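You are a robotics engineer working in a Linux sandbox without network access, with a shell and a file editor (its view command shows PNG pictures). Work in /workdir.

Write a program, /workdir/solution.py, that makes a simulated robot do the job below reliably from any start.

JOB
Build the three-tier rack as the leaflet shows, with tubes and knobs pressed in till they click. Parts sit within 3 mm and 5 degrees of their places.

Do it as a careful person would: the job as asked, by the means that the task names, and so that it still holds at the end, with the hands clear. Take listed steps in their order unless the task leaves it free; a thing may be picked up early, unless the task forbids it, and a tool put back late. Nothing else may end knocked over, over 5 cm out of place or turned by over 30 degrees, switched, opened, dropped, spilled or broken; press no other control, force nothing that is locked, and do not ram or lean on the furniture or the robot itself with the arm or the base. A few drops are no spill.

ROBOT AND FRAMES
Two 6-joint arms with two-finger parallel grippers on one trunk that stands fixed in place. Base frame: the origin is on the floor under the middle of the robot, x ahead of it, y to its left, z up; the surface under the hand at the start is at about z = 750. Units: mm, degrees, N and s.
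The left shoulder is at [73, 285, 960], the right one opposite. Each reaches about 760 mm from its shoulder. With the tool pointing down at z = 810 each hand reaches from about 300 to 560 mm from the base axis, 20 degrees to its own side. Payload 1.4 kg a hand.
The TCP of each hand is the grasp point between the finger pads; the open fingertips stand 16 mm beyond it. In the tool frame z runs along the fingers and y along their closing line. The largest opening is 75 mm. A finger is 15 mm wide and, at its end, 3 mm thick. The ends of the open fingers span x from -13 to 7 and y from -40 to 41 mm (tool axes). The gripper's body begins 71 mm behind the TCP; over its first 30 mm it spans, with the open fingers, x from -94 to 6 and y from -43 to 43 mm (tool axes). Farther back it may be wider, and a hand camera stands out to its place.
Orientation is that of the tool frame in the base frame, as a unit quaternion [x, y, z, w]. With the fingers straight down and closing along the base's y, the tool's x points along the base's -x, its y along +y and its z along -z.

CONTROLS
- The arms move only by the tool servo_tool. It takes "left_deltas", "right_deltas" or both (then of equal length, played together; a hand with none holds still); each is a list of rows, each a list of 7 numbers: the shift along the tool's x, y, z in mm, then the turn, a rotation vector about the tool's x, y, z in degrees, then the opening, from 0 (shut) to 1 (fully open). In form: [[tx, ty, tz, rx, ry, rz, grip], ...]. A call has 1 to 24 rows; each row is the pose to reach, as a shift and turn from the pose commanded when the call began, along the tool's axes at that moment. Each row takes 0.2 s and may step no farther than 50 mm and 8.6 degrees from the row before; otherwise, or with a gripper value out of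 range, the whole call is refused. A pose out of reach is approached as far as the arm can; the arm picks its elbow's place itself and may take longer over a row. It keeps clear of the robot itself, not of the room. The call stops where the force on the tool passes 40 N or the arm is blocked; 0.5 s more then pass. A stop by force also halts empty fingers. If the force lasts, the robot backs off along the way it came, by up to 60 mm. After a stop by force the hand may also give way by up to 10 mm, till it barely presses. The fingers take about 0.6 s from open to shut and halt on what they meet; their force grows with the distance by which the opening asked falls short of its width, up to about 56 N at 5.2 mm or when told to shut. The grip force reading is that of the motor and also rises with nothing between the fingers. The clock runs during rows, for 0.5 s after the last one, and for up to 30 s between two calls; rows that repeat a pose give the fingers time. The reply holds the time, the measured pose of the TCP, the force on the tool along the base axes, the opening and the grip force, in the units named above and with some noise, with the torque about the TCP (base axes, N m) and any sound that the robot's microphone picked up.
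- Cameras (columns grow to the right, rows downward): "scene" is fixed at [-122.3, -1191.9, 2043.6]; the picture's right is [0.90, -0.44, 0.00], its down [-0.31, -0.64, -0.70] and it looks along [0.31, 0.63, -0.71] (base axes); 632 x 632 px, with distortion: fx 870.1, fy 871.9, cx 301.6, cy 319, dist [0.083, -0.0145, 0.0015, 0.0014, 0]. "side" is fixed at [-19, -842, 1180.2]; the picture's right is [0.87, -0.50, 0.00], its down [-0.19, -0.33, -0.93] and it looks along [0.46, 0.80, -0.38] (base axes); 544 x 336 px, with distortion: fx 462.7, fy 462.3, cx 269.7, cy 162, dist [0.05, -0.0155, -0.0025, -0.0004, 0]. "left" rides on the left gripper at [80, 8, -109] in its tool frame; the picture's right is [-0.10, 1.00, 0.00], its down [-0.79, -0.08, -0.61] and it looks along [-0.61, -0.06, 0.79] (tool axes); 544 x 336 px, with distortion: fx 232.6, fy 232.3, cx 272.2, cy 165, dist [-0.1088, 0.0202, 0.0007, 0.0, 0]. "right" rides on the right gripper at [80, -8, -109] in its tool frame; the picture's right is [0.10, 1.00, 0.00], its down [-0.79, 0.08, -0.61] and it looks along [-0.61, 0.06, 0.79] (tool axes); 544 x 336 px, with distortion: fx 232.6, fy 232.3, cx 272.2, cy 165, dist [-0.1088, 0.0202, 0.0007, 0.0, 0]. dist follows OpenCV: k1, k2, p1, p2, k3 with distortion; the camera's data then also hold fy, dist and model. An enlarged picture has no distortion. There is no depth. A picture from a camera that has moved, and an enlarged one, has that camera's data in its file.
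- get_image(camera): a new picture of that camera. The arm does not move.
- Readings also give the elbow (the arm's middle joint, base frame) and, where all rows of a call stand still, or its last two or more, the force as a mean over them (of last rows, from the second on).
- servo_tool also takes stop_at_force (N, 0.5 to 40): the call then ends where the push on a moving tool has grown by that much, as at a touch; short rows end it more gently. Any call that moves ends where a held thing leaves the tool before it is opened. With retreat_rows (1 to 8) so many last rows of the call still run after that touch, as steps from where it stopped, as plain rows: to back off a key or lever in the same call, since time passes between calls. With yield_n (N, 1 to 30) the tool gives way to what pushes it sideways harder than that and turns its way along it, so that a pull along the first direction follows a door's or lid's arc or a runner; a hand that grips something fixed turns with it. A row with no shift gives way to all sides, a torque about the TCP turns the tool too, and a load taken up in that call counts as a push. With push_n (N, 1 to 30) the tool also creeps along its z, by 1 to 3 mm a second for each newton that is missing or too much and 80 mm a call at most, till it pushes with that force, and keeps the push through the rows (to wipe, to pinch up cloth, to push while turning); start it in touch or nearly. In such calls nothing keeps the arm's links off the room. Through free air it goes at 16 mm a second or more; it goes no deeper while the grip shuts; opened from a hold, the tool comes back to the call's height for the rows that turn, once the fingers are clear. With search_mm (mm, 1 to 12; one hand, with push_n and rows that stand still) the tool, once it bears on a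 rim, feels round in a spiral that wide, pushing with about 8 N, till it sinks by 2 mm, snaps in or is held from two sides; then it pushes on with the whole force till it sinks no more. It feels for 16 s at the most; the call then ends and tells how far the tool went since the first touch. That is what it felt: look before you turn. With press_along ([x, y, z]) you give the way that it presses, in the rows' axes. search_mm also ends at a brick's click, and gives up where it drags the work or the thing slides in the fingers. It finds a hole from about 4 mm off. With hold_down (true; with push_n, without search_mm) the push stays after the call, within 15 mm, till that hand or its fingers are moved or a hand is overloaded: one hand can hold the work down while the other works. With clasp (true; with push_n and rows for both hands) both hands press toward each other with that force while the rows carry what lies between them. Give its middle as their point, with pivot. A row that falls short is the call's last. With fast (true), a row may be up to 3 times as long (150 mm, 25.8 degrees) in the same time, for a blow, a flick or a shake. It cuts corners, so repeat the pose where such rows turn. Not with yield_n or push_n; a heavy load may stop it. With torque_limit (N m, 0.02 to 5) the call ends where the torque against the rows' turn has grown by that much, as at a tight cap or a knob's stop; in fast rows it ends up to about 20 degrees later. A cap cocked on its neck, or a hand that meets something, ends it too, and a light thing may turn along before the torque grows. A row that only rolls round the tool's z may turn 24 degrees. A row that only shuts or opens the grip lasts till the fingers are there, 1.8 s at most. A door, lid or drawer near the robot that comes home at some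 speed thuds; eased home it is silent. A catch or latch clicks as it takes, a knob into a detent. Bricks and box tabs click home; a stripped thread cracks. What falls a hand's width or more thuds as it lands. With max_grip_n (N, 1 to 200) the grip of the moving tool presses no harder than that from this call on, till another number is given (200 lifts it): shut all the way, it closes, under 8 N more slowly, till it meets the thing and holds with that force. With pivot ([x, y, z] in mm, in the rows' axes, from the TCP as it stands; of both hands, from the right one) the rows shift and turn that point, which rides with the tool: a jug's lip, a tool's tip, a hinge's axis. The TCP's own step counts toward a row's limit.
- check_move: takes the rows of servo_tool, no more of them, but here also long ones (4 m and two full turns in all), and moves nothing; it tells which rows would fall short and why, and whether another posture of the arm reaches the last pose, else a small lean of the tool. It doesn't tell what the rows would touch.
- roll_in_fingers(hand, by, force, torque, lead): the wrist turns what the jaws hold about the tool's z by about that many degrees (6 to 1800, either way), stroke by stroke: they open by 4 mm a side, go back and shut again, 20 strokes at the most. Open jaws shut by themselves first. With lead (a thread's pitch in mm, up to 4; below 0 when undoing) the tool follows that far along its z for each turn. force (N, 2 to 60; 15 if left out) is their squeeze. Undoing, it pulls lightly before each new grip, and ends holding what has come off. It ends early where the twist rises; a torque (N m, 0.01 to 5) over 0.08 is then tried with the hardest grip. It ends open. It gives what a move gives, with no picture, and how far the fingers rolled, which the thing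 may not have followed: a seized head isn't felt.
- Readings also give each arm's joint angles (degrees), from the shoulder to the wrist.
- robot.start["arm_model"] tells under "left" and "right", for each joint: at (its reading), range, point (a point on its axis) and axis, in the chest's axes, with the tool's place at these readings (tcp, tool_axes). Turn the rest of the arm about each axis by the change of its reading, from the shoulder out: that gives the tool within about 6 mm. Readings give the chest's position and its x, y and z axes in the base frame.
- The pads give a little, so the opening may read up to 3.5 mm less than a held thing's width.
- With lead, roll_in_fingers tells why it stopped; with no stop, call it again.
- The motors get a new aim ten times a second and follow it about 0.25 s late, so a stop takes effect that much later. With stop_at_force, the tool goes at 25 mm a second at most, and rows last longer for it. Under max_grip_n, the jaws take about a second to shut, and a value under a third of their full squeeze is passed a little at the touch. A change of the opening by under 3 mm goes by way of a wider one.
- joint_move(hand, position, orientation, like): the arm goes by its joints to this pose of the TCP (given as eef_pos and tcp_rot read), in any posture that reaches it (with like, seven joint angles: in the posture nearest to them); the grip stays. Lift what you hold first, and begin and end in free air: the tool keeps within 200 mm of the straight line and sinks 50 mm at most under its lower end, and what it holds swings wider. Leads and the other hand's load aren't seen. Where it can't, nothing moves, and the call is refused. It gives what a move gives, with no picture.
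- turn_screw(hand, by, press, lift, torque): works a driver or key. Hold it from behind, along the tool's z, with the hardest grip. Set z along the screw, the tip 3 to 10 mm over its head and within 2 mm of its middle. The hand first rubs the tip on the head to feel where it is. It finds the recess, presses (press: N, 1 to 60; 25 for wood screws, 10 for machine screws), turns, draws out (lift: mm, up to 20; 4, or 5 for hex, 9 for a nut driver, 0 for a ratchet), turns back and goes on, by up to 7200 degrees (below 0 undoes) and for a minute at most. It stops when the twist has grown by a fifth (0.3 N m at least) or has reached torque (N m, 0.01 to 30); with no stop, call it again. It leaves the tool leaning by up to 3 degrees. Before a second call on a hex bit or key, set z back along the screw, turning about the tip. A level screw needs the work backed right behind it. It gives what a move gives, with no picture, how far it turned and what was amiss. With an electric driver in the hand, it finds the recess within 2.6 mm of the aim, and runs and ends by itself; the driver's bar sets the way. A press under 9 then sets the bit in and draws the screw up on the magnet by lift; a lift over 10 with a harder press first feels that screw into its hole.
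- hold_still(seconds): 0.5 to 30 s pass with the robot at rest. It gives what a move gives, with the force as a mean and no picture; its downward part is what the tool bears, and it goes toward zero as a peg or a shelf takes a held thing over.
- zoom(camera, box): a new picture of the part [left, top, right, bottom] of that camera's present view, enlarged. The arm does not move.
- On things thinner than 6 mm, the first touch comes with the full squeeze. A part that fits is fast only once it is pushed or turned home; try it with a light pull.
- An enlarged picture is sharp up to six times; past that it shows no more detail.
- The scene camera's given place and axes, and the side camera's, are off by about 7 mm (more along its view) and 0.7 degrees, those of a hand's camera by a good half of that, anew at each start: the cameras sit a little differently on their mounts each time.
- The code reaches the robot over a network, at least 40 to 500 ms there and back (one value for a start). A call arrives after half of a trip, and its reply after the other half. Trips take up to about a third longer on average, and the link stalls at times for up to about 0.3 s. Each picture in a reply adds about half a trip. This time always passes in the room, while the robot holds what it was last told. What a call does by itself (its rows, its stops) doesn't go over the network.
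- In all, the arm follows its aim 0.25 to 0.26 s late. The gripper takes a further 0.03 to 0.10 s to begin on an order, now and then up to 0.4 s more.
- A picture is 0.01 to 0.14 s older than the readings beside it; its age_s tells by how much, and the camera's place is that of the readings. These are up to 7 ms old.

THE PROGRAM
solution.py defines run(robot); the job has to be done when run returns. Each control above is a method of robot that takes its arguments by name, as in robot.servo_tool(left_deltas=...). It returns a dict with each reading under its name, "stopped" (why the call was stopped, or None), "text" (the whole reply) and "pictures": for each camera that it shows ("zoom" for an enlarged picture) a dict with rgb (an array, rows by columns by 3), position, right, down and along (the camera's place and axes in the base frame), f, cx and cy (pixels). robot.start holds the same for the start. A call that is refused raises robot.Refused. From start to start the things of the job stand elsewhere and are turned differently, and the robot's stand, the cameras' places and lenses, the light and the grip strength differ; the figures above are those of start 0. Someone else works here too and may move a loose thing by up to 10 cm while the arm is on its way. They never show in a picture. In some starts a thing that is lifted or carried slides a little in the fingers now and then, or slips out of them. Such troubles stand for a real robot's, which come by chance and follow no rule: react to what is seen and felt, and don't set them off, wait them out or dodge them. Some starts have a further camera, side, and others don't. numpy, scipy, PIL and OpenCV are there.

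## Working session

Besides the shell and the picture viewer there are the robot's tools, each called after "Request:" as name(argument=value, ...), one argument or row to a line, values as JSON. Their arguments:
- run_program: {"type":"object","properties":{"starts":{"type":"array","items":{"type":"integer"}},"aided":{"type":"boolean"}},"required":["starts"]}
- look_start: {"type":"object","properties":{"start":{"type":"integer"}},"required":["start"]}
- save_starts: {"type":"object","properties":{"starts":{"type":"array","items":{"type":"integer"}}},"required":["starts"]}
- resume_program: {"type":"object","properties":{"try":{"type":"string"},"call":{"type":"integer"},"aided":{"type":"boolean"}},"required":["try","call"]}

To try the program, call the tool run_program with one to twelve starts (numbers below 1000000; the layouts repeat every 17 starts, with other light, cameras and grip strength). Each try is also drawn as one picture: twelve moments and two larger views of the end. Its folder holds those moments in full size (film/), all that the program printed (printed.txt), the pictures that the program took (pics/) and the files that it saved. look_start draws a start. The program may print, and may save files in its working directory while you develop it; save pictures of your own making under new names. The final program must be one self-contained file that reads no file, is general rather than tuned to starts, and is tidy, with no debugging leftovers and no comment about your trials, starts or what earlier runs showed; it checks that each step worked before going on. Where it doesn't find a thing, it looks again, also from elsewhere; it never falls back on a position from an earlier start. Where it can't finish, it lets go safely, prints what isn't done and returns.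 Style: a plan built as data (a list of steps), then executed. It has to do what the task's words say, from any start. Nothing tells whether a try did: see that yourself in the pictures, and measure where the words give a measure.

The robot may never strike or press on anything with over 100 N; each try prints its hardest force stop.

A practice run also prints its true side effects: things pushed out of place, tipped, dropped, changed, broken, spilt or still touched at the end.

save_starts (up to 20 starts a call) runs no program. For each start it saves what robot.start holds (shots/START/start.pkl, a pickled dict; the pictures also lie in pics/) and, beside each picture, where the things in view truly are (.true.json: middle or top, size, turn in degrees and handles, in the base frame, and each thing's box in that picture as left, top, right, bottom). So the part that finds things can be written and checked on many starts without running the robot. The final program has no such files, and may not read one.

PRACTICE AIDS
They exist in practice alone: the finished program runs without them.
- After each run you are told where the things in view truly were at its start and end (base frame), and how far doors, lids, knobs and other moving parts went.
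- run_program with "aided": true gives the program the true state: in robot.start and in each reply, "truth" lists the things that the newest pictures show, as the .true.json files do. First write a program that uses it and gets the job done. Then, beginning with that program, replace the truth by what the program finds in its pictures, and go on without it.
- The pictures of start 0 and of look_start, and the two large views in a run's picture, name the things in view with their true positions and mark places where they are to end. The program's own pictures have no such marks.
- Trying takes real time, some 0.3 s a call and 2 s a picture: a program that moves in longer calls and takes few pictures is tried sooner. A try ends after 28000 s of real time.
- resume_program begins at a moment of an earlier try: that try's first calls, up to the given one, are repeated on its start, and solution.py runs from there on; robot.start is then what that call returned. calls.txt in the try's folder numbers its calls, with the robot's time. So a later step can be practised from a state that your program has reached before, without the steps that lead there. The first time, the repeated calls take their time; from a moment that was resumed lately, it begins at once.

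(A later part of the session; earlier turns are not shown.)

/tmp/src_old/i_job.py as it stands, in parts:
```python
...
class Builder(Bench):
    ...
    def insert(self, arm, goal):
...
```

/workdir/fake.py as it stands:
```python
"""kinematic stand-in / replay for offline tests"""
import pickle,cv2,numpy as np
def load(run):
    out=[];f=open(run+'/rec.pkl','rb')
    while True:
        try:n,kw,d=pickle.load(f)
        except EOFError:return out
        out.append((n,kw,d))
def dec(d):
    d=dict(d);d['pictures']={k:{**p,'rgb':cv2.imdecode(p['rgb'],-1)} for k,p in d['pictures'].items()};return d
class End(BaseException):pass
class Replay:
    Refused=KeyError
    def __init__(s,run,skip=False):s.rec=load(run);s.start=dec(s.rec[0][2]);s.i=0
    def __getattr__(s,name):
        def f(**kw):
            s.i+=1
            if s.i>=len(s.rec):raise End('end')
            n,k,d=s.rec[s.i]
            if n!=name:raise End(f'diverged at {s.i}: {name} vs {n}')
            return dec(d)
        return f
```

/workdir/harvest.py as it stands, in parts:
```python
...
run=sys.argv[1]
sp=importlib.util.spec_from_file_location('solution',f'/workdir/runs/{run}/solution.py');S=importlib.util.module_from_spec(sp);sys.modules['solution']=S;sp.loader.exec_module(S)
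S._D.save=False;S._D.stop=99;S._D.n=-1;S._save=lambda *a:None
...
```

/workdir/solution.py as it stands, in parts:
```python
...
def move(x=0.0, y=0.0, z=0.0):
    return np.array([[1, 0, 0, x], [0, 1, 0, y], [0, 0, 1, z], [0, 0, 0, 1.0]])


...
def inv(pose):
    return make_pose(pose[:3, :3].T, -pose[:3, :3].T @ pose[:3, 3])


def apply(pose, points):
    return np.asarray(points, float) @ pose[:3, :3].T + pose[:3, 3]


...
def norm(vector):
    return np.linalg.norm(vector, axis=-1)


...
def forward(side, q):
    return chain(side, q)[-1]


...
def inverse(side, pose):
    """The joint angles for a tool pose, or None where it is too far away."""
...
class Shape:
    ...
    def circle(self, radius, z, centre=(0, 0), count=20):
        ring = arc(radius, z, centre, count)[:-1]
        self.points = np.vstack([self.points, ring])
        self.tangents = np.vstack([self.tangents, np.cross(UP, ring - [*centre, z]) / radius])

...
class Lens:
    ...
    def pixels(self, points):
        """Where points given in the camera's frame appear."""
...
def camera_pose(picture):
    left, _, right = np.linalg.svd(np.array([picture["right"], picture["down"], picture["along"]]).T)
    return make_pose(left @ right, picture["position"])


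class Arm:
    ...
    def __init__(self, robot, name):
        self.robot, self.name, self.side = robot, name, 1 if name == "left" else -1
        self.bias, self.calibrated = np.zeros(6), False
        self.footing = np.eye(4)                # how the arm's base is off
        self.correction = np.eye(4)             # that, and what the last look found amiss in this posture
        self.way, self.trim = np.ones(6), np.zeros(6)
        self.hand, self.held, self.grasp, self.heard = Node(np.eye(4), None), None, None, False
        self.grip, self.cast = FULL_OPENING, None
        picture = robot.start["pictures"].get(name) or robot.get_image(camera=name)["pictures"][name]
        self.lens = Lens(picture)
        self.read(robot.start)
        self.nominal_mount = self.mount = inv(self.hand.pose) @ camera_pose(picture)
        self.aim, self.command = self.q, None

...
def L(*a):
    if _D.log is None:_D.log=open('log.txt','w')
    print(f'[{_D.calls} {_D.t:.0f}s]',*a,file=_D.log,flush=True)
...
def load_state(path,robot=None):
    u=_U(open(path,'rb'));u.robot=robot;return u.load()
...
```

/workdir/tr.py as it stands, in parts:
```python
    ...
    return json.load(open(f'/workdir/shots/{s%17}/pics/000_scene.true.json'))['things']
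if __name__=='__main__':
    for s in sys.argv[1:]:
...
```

View /workdir/v/m.png

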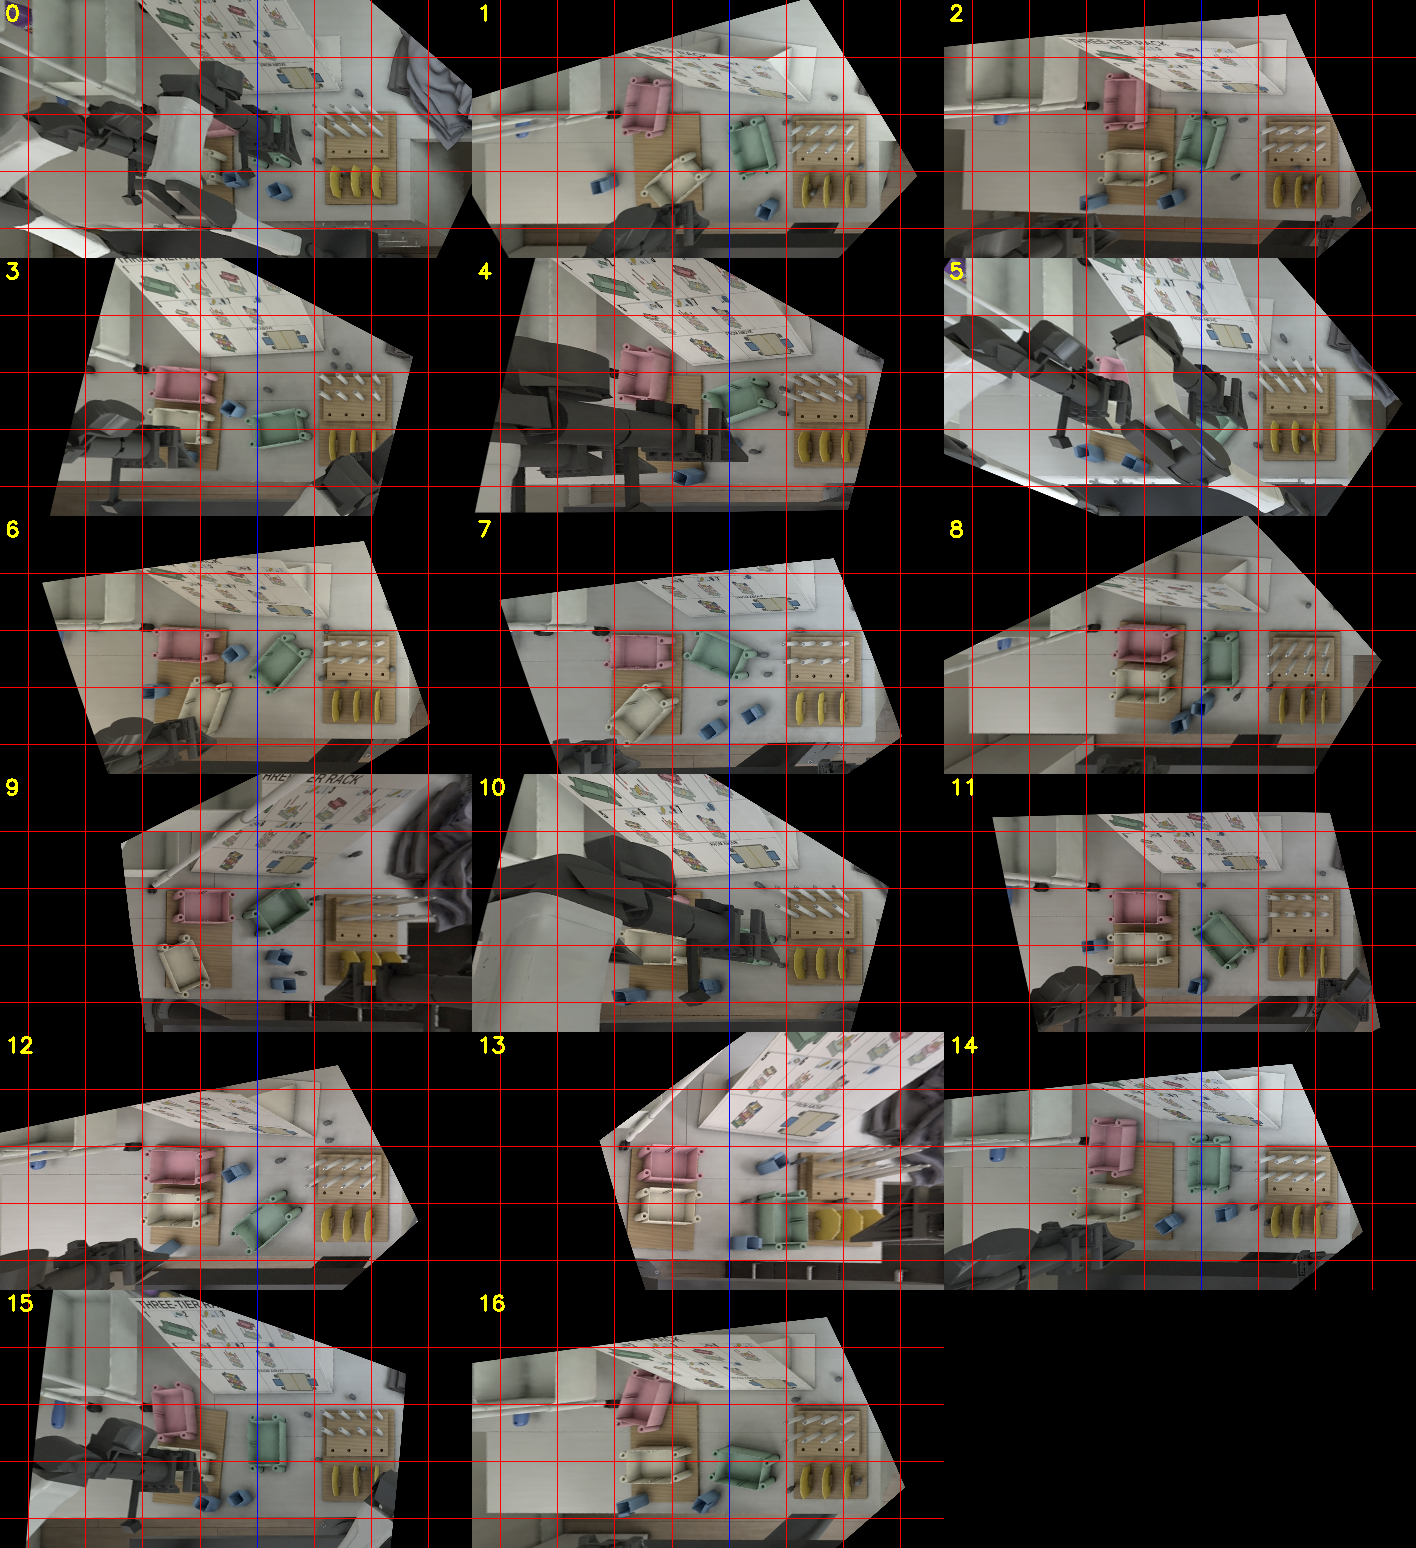

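```bash
cd /workdir && cat > fu.py <<'E'
import sys,glob;sys.path.insert(0,'/workdir')
import solution as S
from solution import *
from fake import *
def views(run,shift):
    b=S.load_state(sorted(glob.glob(f'/workdir/runs/{run}/state_*'))[0])[2];out=[]
    for i,(n,kw,d) in enumerate(load('/workdir/runs/'+run)):
        if n=='get_image' and i>25:
            a=b.arms[kw['camera']=='right'];p=dec(d)['pictures'][a.name]
            q=inverse(a.side,camera_pose(p)@inv(a.nominal_mount))
            out.append((i,a.name,p,inv(shift)@a.footing@forward(a.side,q+a.bias)@a.mount))
    return out
def draw(v,lines,k=1.4):
    i,name,p,C=v;L=Lens(p);im=cv2.resize((255*(p['rgb'][:,:,::-1]/255)**.65).astype(np.uint8),None,fx=k,fy=k)
    for col,l in lines:
        for a,b in zip(l,l[1:]):
            P=apply(inv(C),np.linspace(a,b,30));P=P[P[:,2]>.5*norm(P)]
            for u in L.pixels(P):cv2.circle(im,tuple((u*k).astype(int)),1,col,-1)
    cv2.putText(im,f'{i} {name}',(5,20),0,.6,(0,255,255),2);return im
def boxl(xs,ys,zs,col):
    ring=lambda z:[(xs[0],ys[0],z),(xs[1],ys[0],z),(xs[1],ys[1],z),(xs[0],ys[1],z),(xs[0],ys[0],z)]
    return [(col,ring(z)) for z in zs]+[(col,[(x,y,zs[0]),(x,y,zs[-1])]) for x in xs for y in ys]
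if __name__=='__main__':
    V=views('016_start6',move(0,150));print([(v[0],v[1],v[3][:3,3].round(0).tolist()) for v in V])
    lines=boxl((600,900),(365,585),(750,900,1050),(0,0,255))+[((255,0,0),[(665,-230,750),(665,190,750),(815,190,1050),(815,-230,1050),(665,-230,750)])]
    sel=[V[i] for i in (0,2,3,4,9,10,11,6)]
    ims=[draw(v,lines) for v in sel]
    cv2.imwrite('/workdir/v/m.png',np.vstack([np.hstack(ims[i:i+2]) for i in range(0,len(ims),2)]))
E
python3 fu.py
```

```text
[(37, 'right', [241.0, -433.0, 1107.0]), (52, 'right', [167.0, -329.0, 1105.0]), (66, 'right', [319.0, -272.0, 1085.0]), (69, 'right', [374.0, -480.0, 1081.0]), (73, 'right', [260.0, -605.0, 1099.0]), (79, 'right', [146.0, -521.0, 1113.0]), (85, 'left', [245.0, 133.0, 1099.0]), (92, 'left', [169.0, 26.0, 1100.0]), (100, 'left', [324.0, -31.0, 1080.0]), (102, 'left', [379.0, 179.0, 1074.0]), (105, 'left', [262.0, 307.0, 1092.0]), (107, 'left', [150.0, 222.0, 1105.0]), (152, 'right', [193.0, -195.0, 942.0]), (156, 'left', [245.0, 132.0, 1099.0]), (163, 'left', [167.0, 24.0, 1099.0]), (171, 'left', [322.0, -32.0, 1080.0]), (175, 'left', [376.0, 181.0, 1075.0]), (178, 'left', [262.0, 307.0, 1093.0]), (180, 'left', [149.0, 221.0, 1106.0]), (185, 'right', [239.0, -438.0, 1108.0]), (190, 'right', [166.0, -332.0, 1106.0]), (197, 'right', [320.0, -280.0, 1089.0])]
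```

View /workdir/v/m.png

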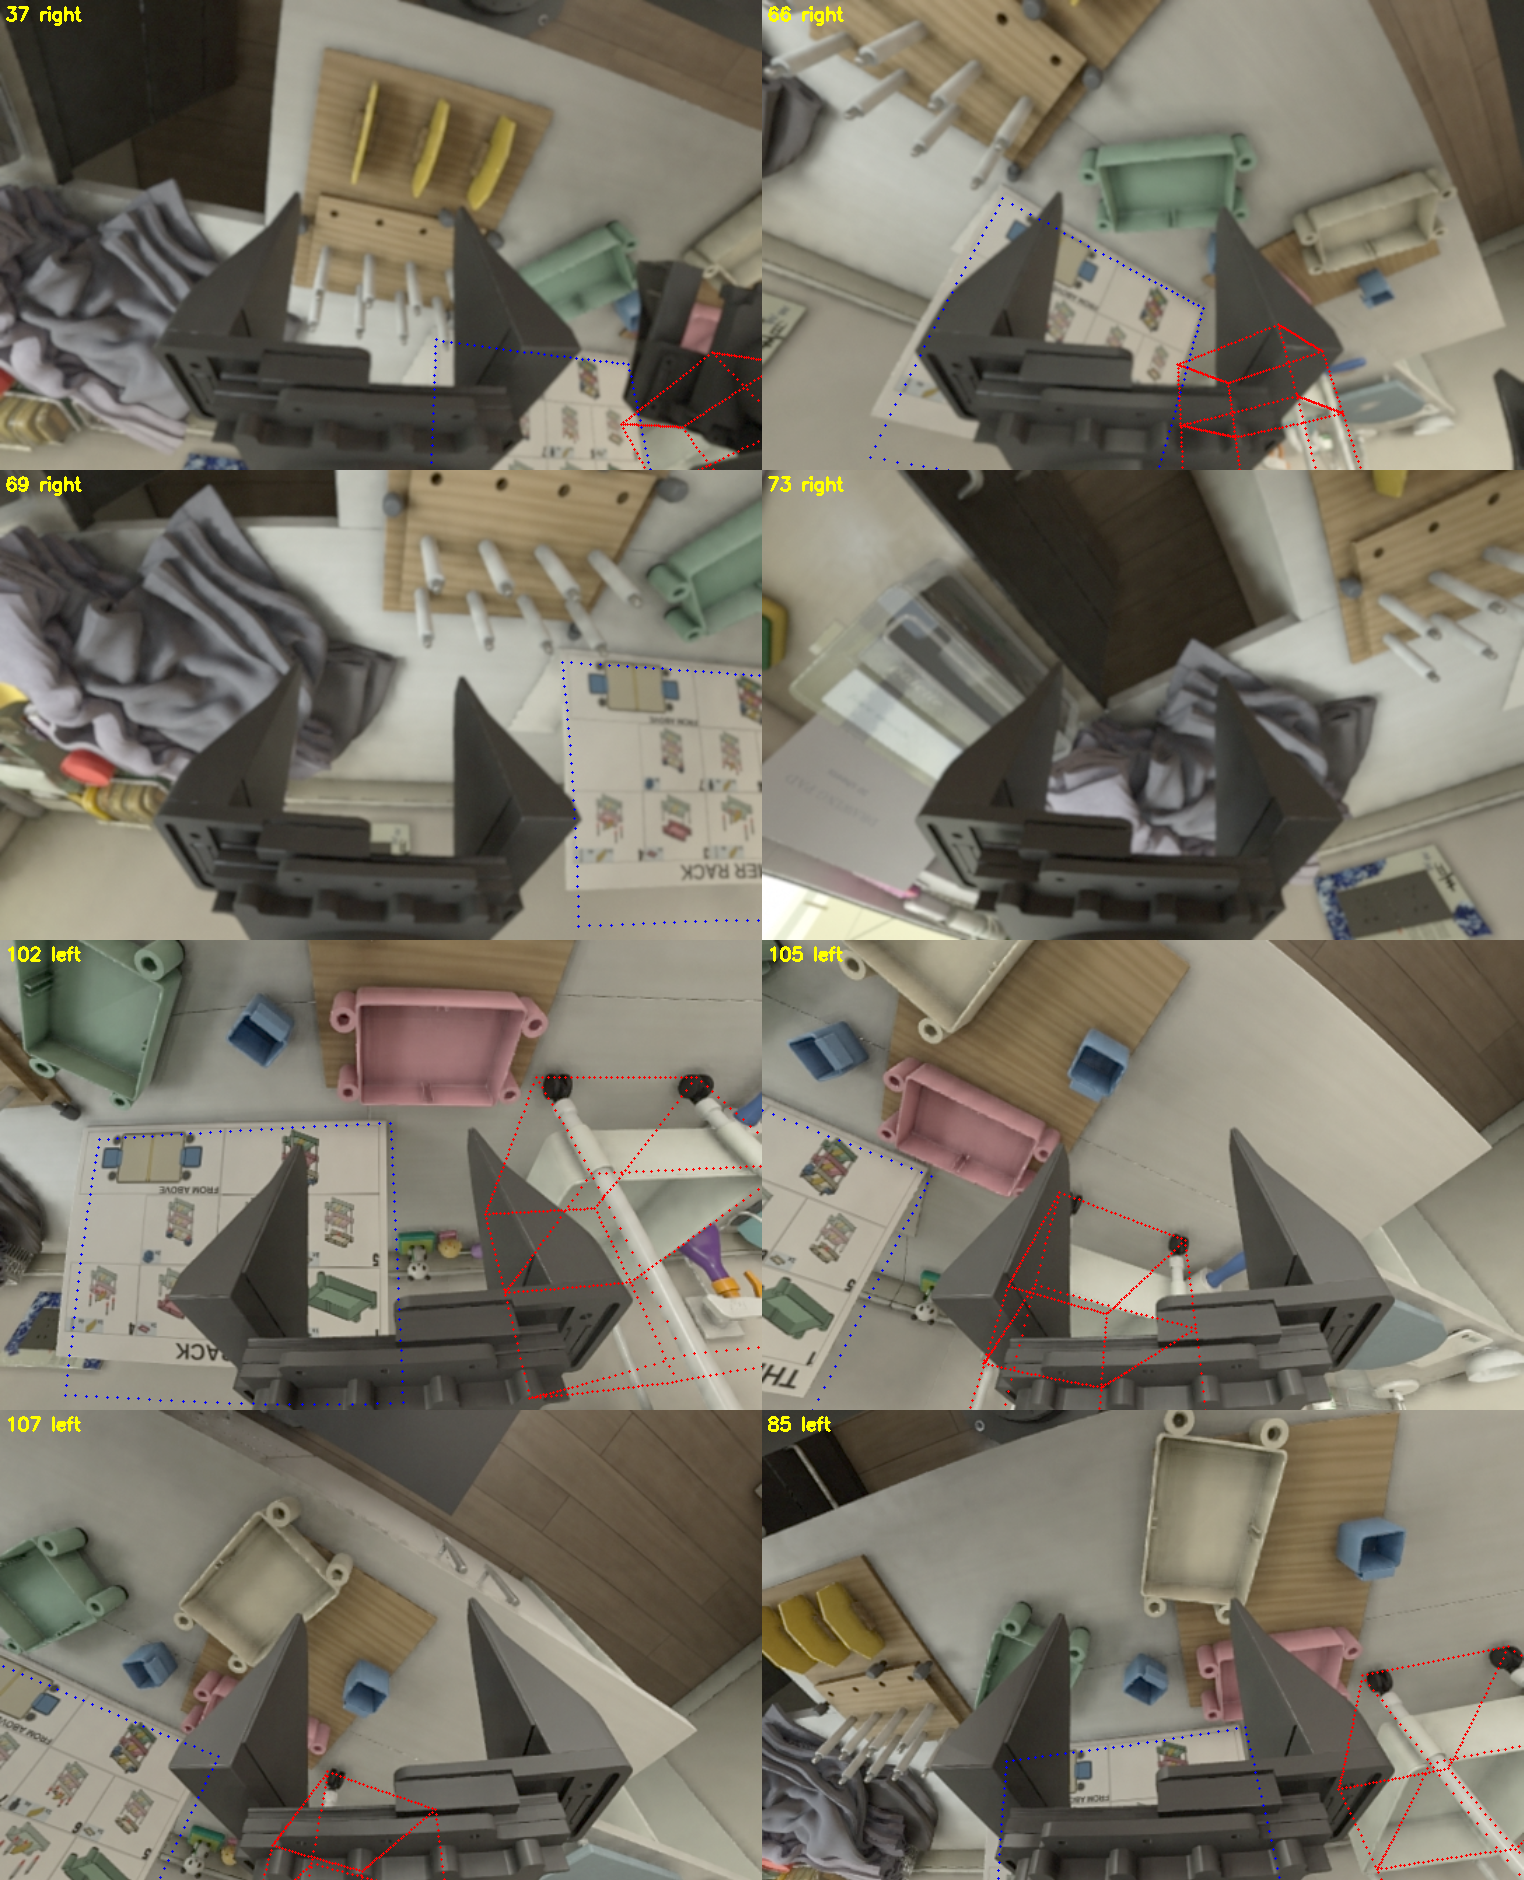

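```bash
cd /workdir && ls && wc -l src/* && cat src/a_head.py src/b_frames.py src/c_shapes.py src/c_tkinds.py
```

```text
__pycache__
an1.py
an2.py
an3.py
an4.py
armerr.pkl
b1.py
b2.py
b3.py
b4.py
b5.py
b6.py
bench.sh
build.sh
c1.py
c2.py
c3.py
c4.py
c5.py
c6.py
cal1.py
cal2.py
cal3.py
cal4.py
cases
cov1.py
cs.py
dev.cfg
e1.py
e2.py
e3.py
e4.py
e5.py
ed.py
fake.py
fu.py
geo.py
harvest.py
kin.py
kin0.py
lint.py
log.txt
mk.sh
mont.py
pics
q1.py
q2.py
rp.py
runs
s1.py
s2.py
s3.py
s4.py
s5.py
shapes0.py
shots
solution.py
src
start0
t1.py
top.py
tr.py
v
x1.py
xlib.py
    27 src/a_head.py
   123 src/b_frames.py
   212 src/c_shapes.py
   100 src/c_tkinds.py
   394 src/d_vision.py
   255 src/e_arm.py
   121 src/f_room.py
   339 src/g_bench.py
   156 src/h_plan.py
   115 src/i_fitting.py
   224 src/j_job.py
   123 src/z_dev.py
  2189 total
"""Build the three-tier rack of the leaflet with two soft arms.

The hand cameras find the parts by fitting their known outlines to the pictures.
One hand carries a part while both cameras watch it being lined up with its seat.
Lengths are in mm, angles in degrees, forces in N; a pose is a 4 x 4 matrix.
"""
import itertools
import math
from collections import namedtuple

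import cv2
import numpy as np
from scipy.linalg import block_diag
from scipy.optimize import least_squares
from scipy.sparse.csgraph import dijkstra
from scipy.spatial import ConvexHull, KDTree
from scipy.spatial.transform import Rotation

TABLE = 750.0
RAD = math.pi / 180
UP = np.array([0.0, 0.0, 1.0])


class Trouble(Exception):
    """Something did not work out; the step that met it looks again and starts over."""


# ---------------------------------------------------------------- poses

def move(x=0.0, y=0.0, z=0.0):
    return np.array([[1, 0, 0, x], [0, 1, 0, y], [0, 0, 1, z], [0, 0, 0, 1.0]])


def rx(angle):
    c, s = math.cos(angle * RAD), math.sin(angle * RAD)
    return np.array([[1, 0, 0, 0], [0, c, -s, 0], [0, s, c, 0], [0, 0, 0, 1]])


def ry(angle):
    c, s = math.cos(angle * RAD), math.sin(angle * RAD)
    return np.array([[c, 0, s, 0], [0, 1, 0, 0], [-s, 0, c, 0], [0, 0, 0, 1]])


def rz(angle):
    c, s = math.cos(angle * RAD), math.sin(angle * RAD)
    return np.array([[c, -s, 0, 0], [s, c, 0, 0], [0, 0, 1, 0], [0, 0, 0, 1]])


def make_pose(axes, origin):
    pose = np.eye(4)
    pose[:3, :3], pose[:3, 3] = axes, origin
    return pose


def inv(pose):
    return make_pose(pose[:3, :3].T, -pose[:3, :3].T @ pose[:3, 3])


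def apply(pose, points):
    return np.asarray(points, float) @ pose[:3, :3].T + pose[:3, 3]


def nudge(pose, change):
    """Shift a pose by change[:3] and turn it about its own origin by the rotation vector change[3:]."""
    turn = cv2.Rodrigues(np.asarray(change[3:], float) * RAD)[0]
    return make_pose(turn @ pose[:3, :3], pose[:3, 3] + change[:3])


def offset(pose, base):
    """The change that nudges base into pose."""
    turn = Rotation.from_matrix(pose[:3, :3] @ base[:3, :3].T).as_rotvec(degrees=True)
    return np.r_[pose[:3, 3] - base[:3, 3], turn]


def norm(vector):
    return np.linalg.norm(vector, axis=-1)


def bearing(vector):
    return math.atan2(vector[1], vector[0]) / RAD


def angle_between(a, b):
    return math.acos(np.clip(a @ b / (norm(a) * norm(b)), -1, 1)) / RAD


def spread(*sigmas):
    return np.diag(np.square(np.array(sigmas, float)))


def pointing(heading, lean):
    """Tool axes with the fingers down, leaning towards the heading and closing across it."""
    return rz(heading) @ ry(180 - lean)


# ---------------------------------------------------------------- kinematics

JOINT_LOW = np.array([-148, -88, 30, -88, 2, -118.0])
JOINT_HIGH = np.array([148, 118, 160, 88, 178, 118.0])
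UPPER_ARM, FOREARM, FOREARM_BEND = 264.0, math.hypot(60, 245), math.atan2(60, 245)
WRIST_TO_TOOL = move(44, 0, 166.3)


def arm_base(side):
    """side is +1 for the left arm and -1 for the right one."""
    return np.array([60.0, 300.0 * side, 960.0])


def chain(side, q):
    """The frames of the six joints, and last that of the tool."""
    links = (move(*arm_base(side)) @ rz(-side * q[0]), move(x=20) @ ry(q[1]), move(z=UPPER_ARM) @ ry(q[2]),
             move(-60, 0, 245) @ ry(q[3]), move(z=74) @ rx(-side * q[4]), ry(q[5]), rx(90 * side) @ WRIST_TO_TOOL)
    return list(itertools.accumulate(links, np.matmul))


def forward(side, q):
    return chain(side, q)[-1]


def jacobian(side, q):
    """How the tool shifts (mm) and turns (degrees) for each degree of each joint."""
    f = chain(side, q)
    axes = np.array([-side * f[0][:3, 2], f[1][:3, 1], f[2][:3, 1], f[3][:3, 1], -side * f[4][:3, 0], f[5][:3, 1]])
    levers = f[6][:3, 3] - np.array([joint[:3, 3] for joint in f[:6]])
    return np.vstack([np.cross(axes, levers).T * RAD, axes.T])


def inverse(side, pose):
    """The joint angles for a tool pose, or None where it is too far away."""
    x, y, z = pose[:3, 3] - pose[:3, :3] @ WRIST_TO_TOOL[:3, 3] - arm_base(side)
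    heading = math.atan2(y, x)
    local = rz(-heading / RAD) @ pose
    lean = math.atan2(local[0, 2], local[2, 2]) % math.tau
    out, up = math.hypot(x, y) - 20 - 74 * math.sin(lean), z - 74 * math.cos(lean)
    cosine = (out ** 2 + up ** 2 - UPPER_ARM ** 2 - FOREARM ** 2) / (2 * UPPER_ARM * FOREARM)
    if abs(cosine) > 1:
        return None
    bend = math.acos(cosine)
    shoulder = math.atan2(out, up) - math.atan2(FOREARM * math.sin(bend), UPPER_ARM + FOREARM * cosine)
    elbow = bend + FOREARM_BEND
    swing = math.acos(min(1.0, max(-1.0, -side * local[1, 2])))
    roll = math.atan2(-side * local[1, 0], local[1, 1])
    return np.array([-side * heading, shoulder, elbow, lean - shoulder - elbow, swing, roll]) / RAD


def joint_room(q):
    """Degrees left to the nearest end of a joint's range."""
    return -90.0 if q is None else min((q - JOINT_LOW).min(), (JOINT_HIGH - q).min())


# ---------------------------------------------------------------- shapes of the parts and of the gripper

class Solid:
    """A convex body, kept as corners and as a fixed number of bounding planes."""
    PLANES = 16

    def __init__(self, corners):
        self.corners = np.array(corners, float)
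        planes = np.unique(ConvexHull(self.corners).equations.round(4), axis=0)
        self.planes = planes[np.arange(self.PLANES) % len(planes)]
        self.middle = self.corners.mean(0)
        self.radius = norm(self.corners - self.middle).max()


def box(xs, ys, zs):
    return list(itertools.product(xs, ys, zs))


def arc(radius, z, centre=(0, 0), count=12, start=0, sweep=360):
    a = np.linspace(start, start + sweep, count + 1) * RAD
    return np.c_[centre[0] + radius * np.cos(a), centre[1] + radius * np.sin(a), np.full(count + 1, float(z))]


def rounded_rectangle(half_x, half_y, radius, z):
    corners = [arc(radius, z, (sx * (half_x - radius), sy * (half_y - radius)), 4, 90 * i, 90)
               for i, (sx, sy) in enumerate(((1, 1), (-1, 1), (-1, -1), (1, -1)))]
    return np.vstack(corners + [corners[0][:1]])


class Shape:
    """Sharp edges, round sides whose outline depends on the viewpoint, and solids that hide and collide."""

    def __init__(self, spacing):
        self.spacing = spacing
        self.points, self.tangents = np.zeros((0, 3)), np.zeros((0, 3))
        self.sides, self.solids = [], []

    def line(self, corners, spacing=None):
        corners = np.array(corners, float)
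        legs = np.diff(corners, axis=0)
        ends = np.r_[0, np.cumsum(norm(legs))]
        count = max(1, round(ends[-1] / (spacing or self.spacing)))
        along = (np.arange(count) + 0.5) * ends[-1] / count
        leg = np.searchsorted(ends, along) - 1
        tangents = legs[leg] / norm(legs[leg])[:, None]
        self.points = np.vstack([self.points, corners[leg] + tangents * (along - ends[leg])[:, None]])
        self.tangents = np.vstack([self.tangents, tangents])

    def circle(self, radius, z, centre=(0, 0), count=20):
        ring = arc(radius, z, centre, count)[:-1]
        self.points = np.vstack([self.points, ring])
        self.tangents = np.vstack([self.tangents, np.cross(UP, ring - [*centre, z]) / radius])

    def round_side(self, centre, low, high, count, quadrant=None):
        """low and high are (radius, z); with a quadrant it is only the rounded corner of a box."""
        self.sides.append((np.array(centre, float), low, high, count, quadrant))
        if quadrant is None:
            self.solid(np.vstack([arc(*low, centre)[:-1], arc(*high, centre)[:-1]]))

    def solid(self, corners):
        self.solids.append(Solid(corners))

    def walls(self, half_x, half_y, thickness, bottom, top):
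        for s in (1, -1):
            self.solid(box((s * (half_x - thickness), s * half_x), (3.5 - half_y, half_y - 3.5), (bottom, top)))
            self.solid(box((3.5 - half_x, half_x - 3.5), (s * (half_y - thickness), s * half_y), (bottom, top)))
        self.solid(box((2 - half_x, half_x - 2), (2 - half_y, half_y - 2), (bottom, bottom + 3)))

    def edges(self, eye):
        """Points on all edges as they run for this eye, hidden or not, and their tangents."""
        points, tangents = [self.points], [self.tangents]
        for centre, (r0, z0), (r1, z1), count, quadrant in self.sides:
            towards = eye[:2] - centre
            cosine = (r0 + (r1 - r0) * (eye[2] - z0) / (z1 - z0)) / norm(towards)
            for sign in (1, -1) if abs(cosine) < 1 else ():
                a = math.atan2(towards[1], towards[0]) + sign * math.acos(cosine)
                out = np.array([math.cos(a), math.sin(a)])
                if quadrant is None or (out * quadrant).min() > 0:
                    start, run = np.r_[centre + r0 * out, z0], np.r_[(r1 - r0) * out, z1 - z0]
                    points.append(start + np.outer((np.arange(count) + 0.5) / count, run))
                    tangents.append(np.tile(run / norm(run), (count, 1)))
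        return np.vstack(points), np.vstack(tangents)

    def finish(self):
        """Derive the corners, some points inside (for colour) and a cloud of points all over (for collisions)."""
        self.corners = np.vstack([solid.corners for solid in self.solids])
        self.middle = (self.corners.min(0) + self.corners.max(0)) / 2
        self.radius = norm(self.corners - self.middle).max()
        self.bounds = Solid(box(*zip(self.corners.min(0), self.corners.max(0))))
        cloud, chance = [self.corners], np.random.default_rng(0)
        for solid in self.solids:
            count = round(ConvexHull(solid.corners).area / 120) + 1
            cloud.append(chance.dirichlet(np.full(len(solid.corners), 0.15), count) @ solid.corners)
        inside = self.middle + 0.85 * (np.vstack(cloud[1:]) - self.middle)
        self.inside = inside[np.linspace(0, len(inside) - 1, 30).astype(int)]
        cloud = np.vstack(cloud + [self.points])
        self.cloud = cloud[np.unique(np.round(cloud / 5), axis=0, return_index=True)[1]]
        return self


POSTS = [(85.5 * sx, 39.0 * sy) for sx in (1, -1) for sy in (1, -1)]
TRAY_HEIGHT, FOOT_HEIGHT, TUBE_LENGTH, PIN_LENGTH, STUB_LENGTH = 38.0, 8.0, 75.0, 12.0, 14.0


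def tray_shape(feet):
    """The origin is level with the tops of the posts; x is the long way."""
    shape = Shape(4)
    shape.line(rounded_rectangle(74.8, 54.8, 6.3, -0.45))
    shape.line(rounded_rectangle(72.2, 52.2, 3.7, -0.45))
    shape.line(rounded_rectangle(74.8, 54.8, 6.3, -36.7))
    shape.walls(74.8, 54.8, 2.6, -TRAY_HEIGHT, -0.45)
    for post in POSTS:
        shape.round_side(post, (11.5, -TRAY_HEIGHT), (11.5, 0), 8)
        shape.circle(11.5, 0, post, 24)
        shape.circle(11.5, -TRAY_HEIGHT, post, 16)
        shape.circle(6.5, 0, post, 16)
        if feet:
            shape.round_side(post, (10, -TRAY_HEIGHT - FOOT_HEIGHT), (10, -TRAY_HEIGHT), 1)
        sx, sy = np.sign(post)
        for x in (2.7 * sx, 5.3 * sx):
            shape.line([(x, 47.2 * sy, -32), (x, 47.2 * sy, -5.4)])
        shape.solid(box((2.7 * sx, 5.3 * sx), (47.2 * sy, 52.2 * sy), (-TRAY_HEIGHT, -3.4)))
    return shape.finish()


def stub(shape):
    shape.round_side((0, 0), (4.9, 1 - STUB_LENGTH), (4.9, 0), 6)
    shape.circle(4.9, 1 - STUB_LENGTH, count=16)


def tube_shape():
    """The origin is where the white body meets the stub below it."""
    shape = Shape(3)
    stub(shape)
    shape.round_side((0, 0), (7, 0), (7, TUBE_LENGTH), 24)
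    shape.circle(7, 0, count=24)
    shape.circle(7, TUBE_LENGTH, count=24)
    shape.round_side((0, 0), (4, TUBE_LENGTH), (4, TUBE_LENGTH + 9.8), 4)
    shape.round_side((0, 0), (4, TUBE_LENGTH + 9.8), (2.4, TUBE_LENGTH + PIN_LENGTH), 1)
    shape.circle(2.4, TUBE_LENGTH + PIN_LENGTH, count=8)
    return shape.finish()


def knob_shape():
    """The origin is where the head meets the stub below it."""
    shape = Shape(2)
    stub(shape)
    shape.round_side((0, 0), (9, 0), (9, 13.7), 8)
    shape.round_side((0, 0), (9, 13.7), (6.1, 18), 3)
    shape.circle(9, 0, count=24)
    shape.circle(6.1, 18, count=16)
    return shape.finish()


def divider_shape():
    """The origin is the middle of the flat lower edge; y is the long way."""
    shape = Shape(3)
    half = [(48.1, 0), (51, 4.2), (51, 32), (22, 46)]
    contour = half + [(-y, z) for y, z in half[::-1]]
    for x in (1.9, -1.9):
        shape.line([(x, y, z) for y, z in contour + contour[:1]])
    for y, z in contour:
        shape.line([(1.9, y, z), (-1.9, y, z)], 2)
    shape.solid([(x, y, z) for x in (1.9, -1.9) for y, z in contour])
    return shape.finish()


def cup_shape():
    """The origin is the middle of the bottom; the hook is on the side of +x."""
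    shape = Shape(2.5)
    shape.line(rounded_rectangle(20, 23, 4.6, 44.7))
    shape.line(rounded_rectangle(17.5, 20.5, 2.1, 44.7))
    shape.line(rounded_rectangle(20, 23, 4.6, 1.2))
    shape.walls(20, 23, 2.5, 0, 44.7)
    for sx, sy in itertools.product((1, -1), repeat=2):
        shape.round_side((15.4 * sx, 18.4 * sy), (4.6, 2), (4.6, 43.7), 14, (sx, sy))
    for y in (16, -16):
        shape.line([(17.4, y, 47.9), (28, y, 47.9), (28, y, 33.2), (25.3, y, 33.2), (25.3, y, 45.3), (20, y, 45.3)], 2)
    for x, z in ((17.4, 47.9), (28, 47.9), (28, 33.2)):
        shape.line([(x, -16, z), (x, 16, z)])
    shape.solid(box((17.4, 28), (-16, 16), (45.3, 47.9)))
    shape.solid(box((25.3, 28), (-16, 16), (33.2, 47.9)))
    return shape.finish()


FINGER = [Solid([(x, y, z) for x, z, thickness in corners for y in (0, thickness)]) for corners in (
    [(6.5, 12.8, 2.5), (-7, 15.6, 2.5), (-32, -16, 6.3), (7.7, -16, 6.3)],
    [(-32, -16, 6.3), (7.7, -16, 6.3), (-76, -64, 26), (8, -64, 26)])]
HAND_BODY = [Solid(box((-94, 7), (-45, 45), (-101, -62))), Solid(box((-85, -5), (-38, 38), (-205, -101))),
             Solid(box((-5, 95), (-20, 20), (-150, -125)))]
CAMERA_BODY = Solid(apply(move(92, 0, -124) @ ry(-38), box((-15, 15), (-23, 23), (-15, 15))))


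def finger_poses(opening):
    return [move(y=opening / 2), move(y=-opening / 2) @ np.diag([1.0, -1, 1, 1])]


def fingers_shape(opening):
    """The outline of the fingers as their own camera sees them."""
    shape = Shape(2)
    for pose in finger_poses(opening):
        shape.line(apply(pose, [(8, 21.5, -52.6), (7.7, 6.2, -15.6), (6.5, 2, 12.8), (6.5, 0, 12.8),
                                (-7, 0, 15.6), (-36.5, 0.75, -22)]))
    return shape


def gripper_solids(opening):
    """The gripper as (solid, pose in the tool frame), fingers first."""
    fingers = [(solid, pose) for pose in finger_poses(opening) for solid in FINGER]
    return fingers + [(solid, np.eye(4)) for solid in HAND_BODY + [CAMERA_BODY]]


# ---------------------------------------------------------------- the kinds of part, how to grasp them, and the plan

Colour = namedtuple("Colour", "tint leeway shade")      # log(red / green), log(blue / green); lightness against the table
Grasp = namedtuple("Grasp", "pose width opening cost")  # the tool in the part's frame; the part's width; opening to come with
Step = namedtuple("Step", "leaflet kind tier")

LEANS = (12, 22, 30, 37, 44)
TIER = TRAY_HEIGHT + TUBE_LENGTH
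TABLE_COLOUR = Colour((0, 0), (0.13, 0.15), (0.5, 9))


def pinch(point, heading, lean, width, opening, reach=8.0, cost=0.0):
    """A grasp that has this point of the part between the pads, so far beyond the TCP."""
    pose = move(*point) @ pointing(heading, lean) @ move(z=-reach)
    return Grasp(pose, width, opening, cost + ((lean - 22) / 16) ** 2)


def tray_grasps():
    walls = [((73.5 * s, y, -20), 90) for s in (1, -1) for y in (0, 14, -14)]
    walls += [((x, 53.5 * s, -20), 0) for s in (1, -1) for x in (32, -32, 50, -50)]
    return [pinch(point, heading + turn, lean, 3, 24, cost=(math.hypot(*point[:2]) - 60) / 40 + abs(point[1] * heading) / 2500)
            for point, heading in walls for turn in (0, 180) for lean in LEANS]


def divider_grasps():
    return [pinch((0, 0, 31), heading, lean, 4, 22) for heading in (90, -90) for lean in LEANS]


def tube_grasps():
    return [pinch((0, 0, 54), heading, lean, 14, 34, reach=3) for heading in range(0, 360, 20) for lean in LEANS]


def knob_grasps():
    return [pinch((0, 0, 10), heading, lean, 18, opening, cost=(36 - opening) / 8)
            for heading in range(0, 360, 20) for lean in LEANS for opening in (36, 28)]


def cup_grasps():
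    walls = [((-18.75, 0, 31), 90), ((-6, 21.75, 31), 0), ((-6, -21.75, 31), 0)]
    return [pinch(point, heading + turn, lean, 2.5, 20) for point, heading in walls for turn in (0, 180) for lean in LEANS]


class Kind:
    """What is known of one kind of part.

    period: the turn about its z after which it looks the same (0 if round).
    stand: the height of its origin over what it stands on.
    seats: its places in the frame of its tier's tray.
    entry, depth, leeway: the points that enter first, how far they go in, and how far off they may be in x and y.
    """

    def __init__(self, name, shape, colour, count, grasps, period, stand, weight, seats, entry, depth, leeway,
                 clicks=False, cell=5, shortlist=700, wobble=1.0, aside=0.0, lookalikes=()):
        self.name, self.shape, self.colour, self.count, self.grasps = name, shape, colour, count, grasps
        self.period, self.stand, self.weight, self.seats = period, stand, weight, seats
        self.entry, self.depth, self.leeway, self.clicks = np.array(entry, float), depth, np.array(leeway), clicks
        self.cell, self.shortlist, self.wobble, self.aside = cell, shortlist, wobble, aside
        self.lookalikes = [np.eye(4), *lookalikes]

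    def twins(self):
        """The turns about its z that leave it the same."""
        return [rz(angle) for angle in range(0, 360, self.period or 20)]

    def standing(self):
        step = int(np.clip(600 / self.shape.radius, 6, 15))
        return [move(z=self.stand) @ rz(angle) for angle in range(0, self.period or 1, step)]


def tray_kind(name, colour, feet=False):
    return Kind(name, tray_shape(feet), colour, 1, tray_grasps(), 180, TRAY_HEIGHT + FOOT_HEIGHT * feet, 1.0,
                [move(z=TIER)], [(*post, -TRAY_HEIGHT) for post in POSTS], PIN_LENGTH, (1.3, 1.3), cell=7, shortlist=350,
                wobble=2.5)


GREEN = tray_kind("green tray", Colour((-0.28, -0.17), (0.2, 0.16), (0.2, 9)), feet=True)
PINK = tray_kind("pink tray", Colour((0.52, 0.14), (0.3, 0.16), (0.2, 9)))
CREAM = tray_kind("cream tray", Colour((0.04, -0.2), (0.09, 0.14), (0.4, 9)))
TRAYS = [GREEN, PINK, CREAM]
DIVIDER = Kind("divider", divider_shape(), Colour((0.22, -1.3), (0.2, 0.65), (0.2, 9)), 3, divider_grasps(), 180, 0.0, 0.2,
               [move(z=3 - TRAY_HEIGHT)], [(0, 49, 0), (0, -49, 0)], 31.6, (0.7, 1.8), cell=4)
TUBE = Kind("tube", tube_shape(), Colour((0, 0), (0.14, 0.16), (0.55, 9)), 8, tube_grasps(), 0, STUB_LENGTH + 4, 0.2,
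            [move(*post) for post in POSTS], [(0, 0, -STUB_LENGTH)], STUB_LENGTH, (1.0, 1.0), True, 4, 30000)
KNOB = Kind("knob", knob_shape(), Colour((-0.02, 0.05), (0.16, 0.2), (0.1, 0.75)), 4, knob_grasps(), 0, STUB_LENGTH, 0.1,
            [move(*post) for post in POSTS], [(0, 0, -STUB_LENGTH)], STUB_LENGTH, (1.0, 1.0), True, 3, 30000)
CUP = Kind("cup", cup_shape(), Colour((-0.45, 0.38), (0.35, 0.28), (0.05, 9)), 2, cup_grasps(), 360, 0.0, 0.25,
           [rz(angle) @ move(-96.2, 0, -45.3) for angle in (0, 180)], [(26.6, 16, 33.2), (26.6, -16, 33.2)], 12.1, (1.0, 1.5),
           cell=4, shortlist=300, wobble=6.0, aside=24.0, lookalikes=[rz(90), rz(180), rz(270)])
KINDS = [*TRAYS, CUP, DIVIDER, TUBE, KNOB]

PLAN = [
    Step(1, GREEN, 0),
    Step(2, DIVIDER, 0), *[Step(2, TUBE, 0)] * 4,
    Step(3, PINK, 0),
    Step(4, DIVIDER, 1), *[Step(4, TUBE, 1)] * 4,
    Step(5, CREAM, 1),
    Step(6, DIVIDER, 2), *[Step(6, KNOB, 2)] * 4,
    *[Step(7, CUP, 2)] * 2,
]   # tier counts the tray that the part goes onto
```

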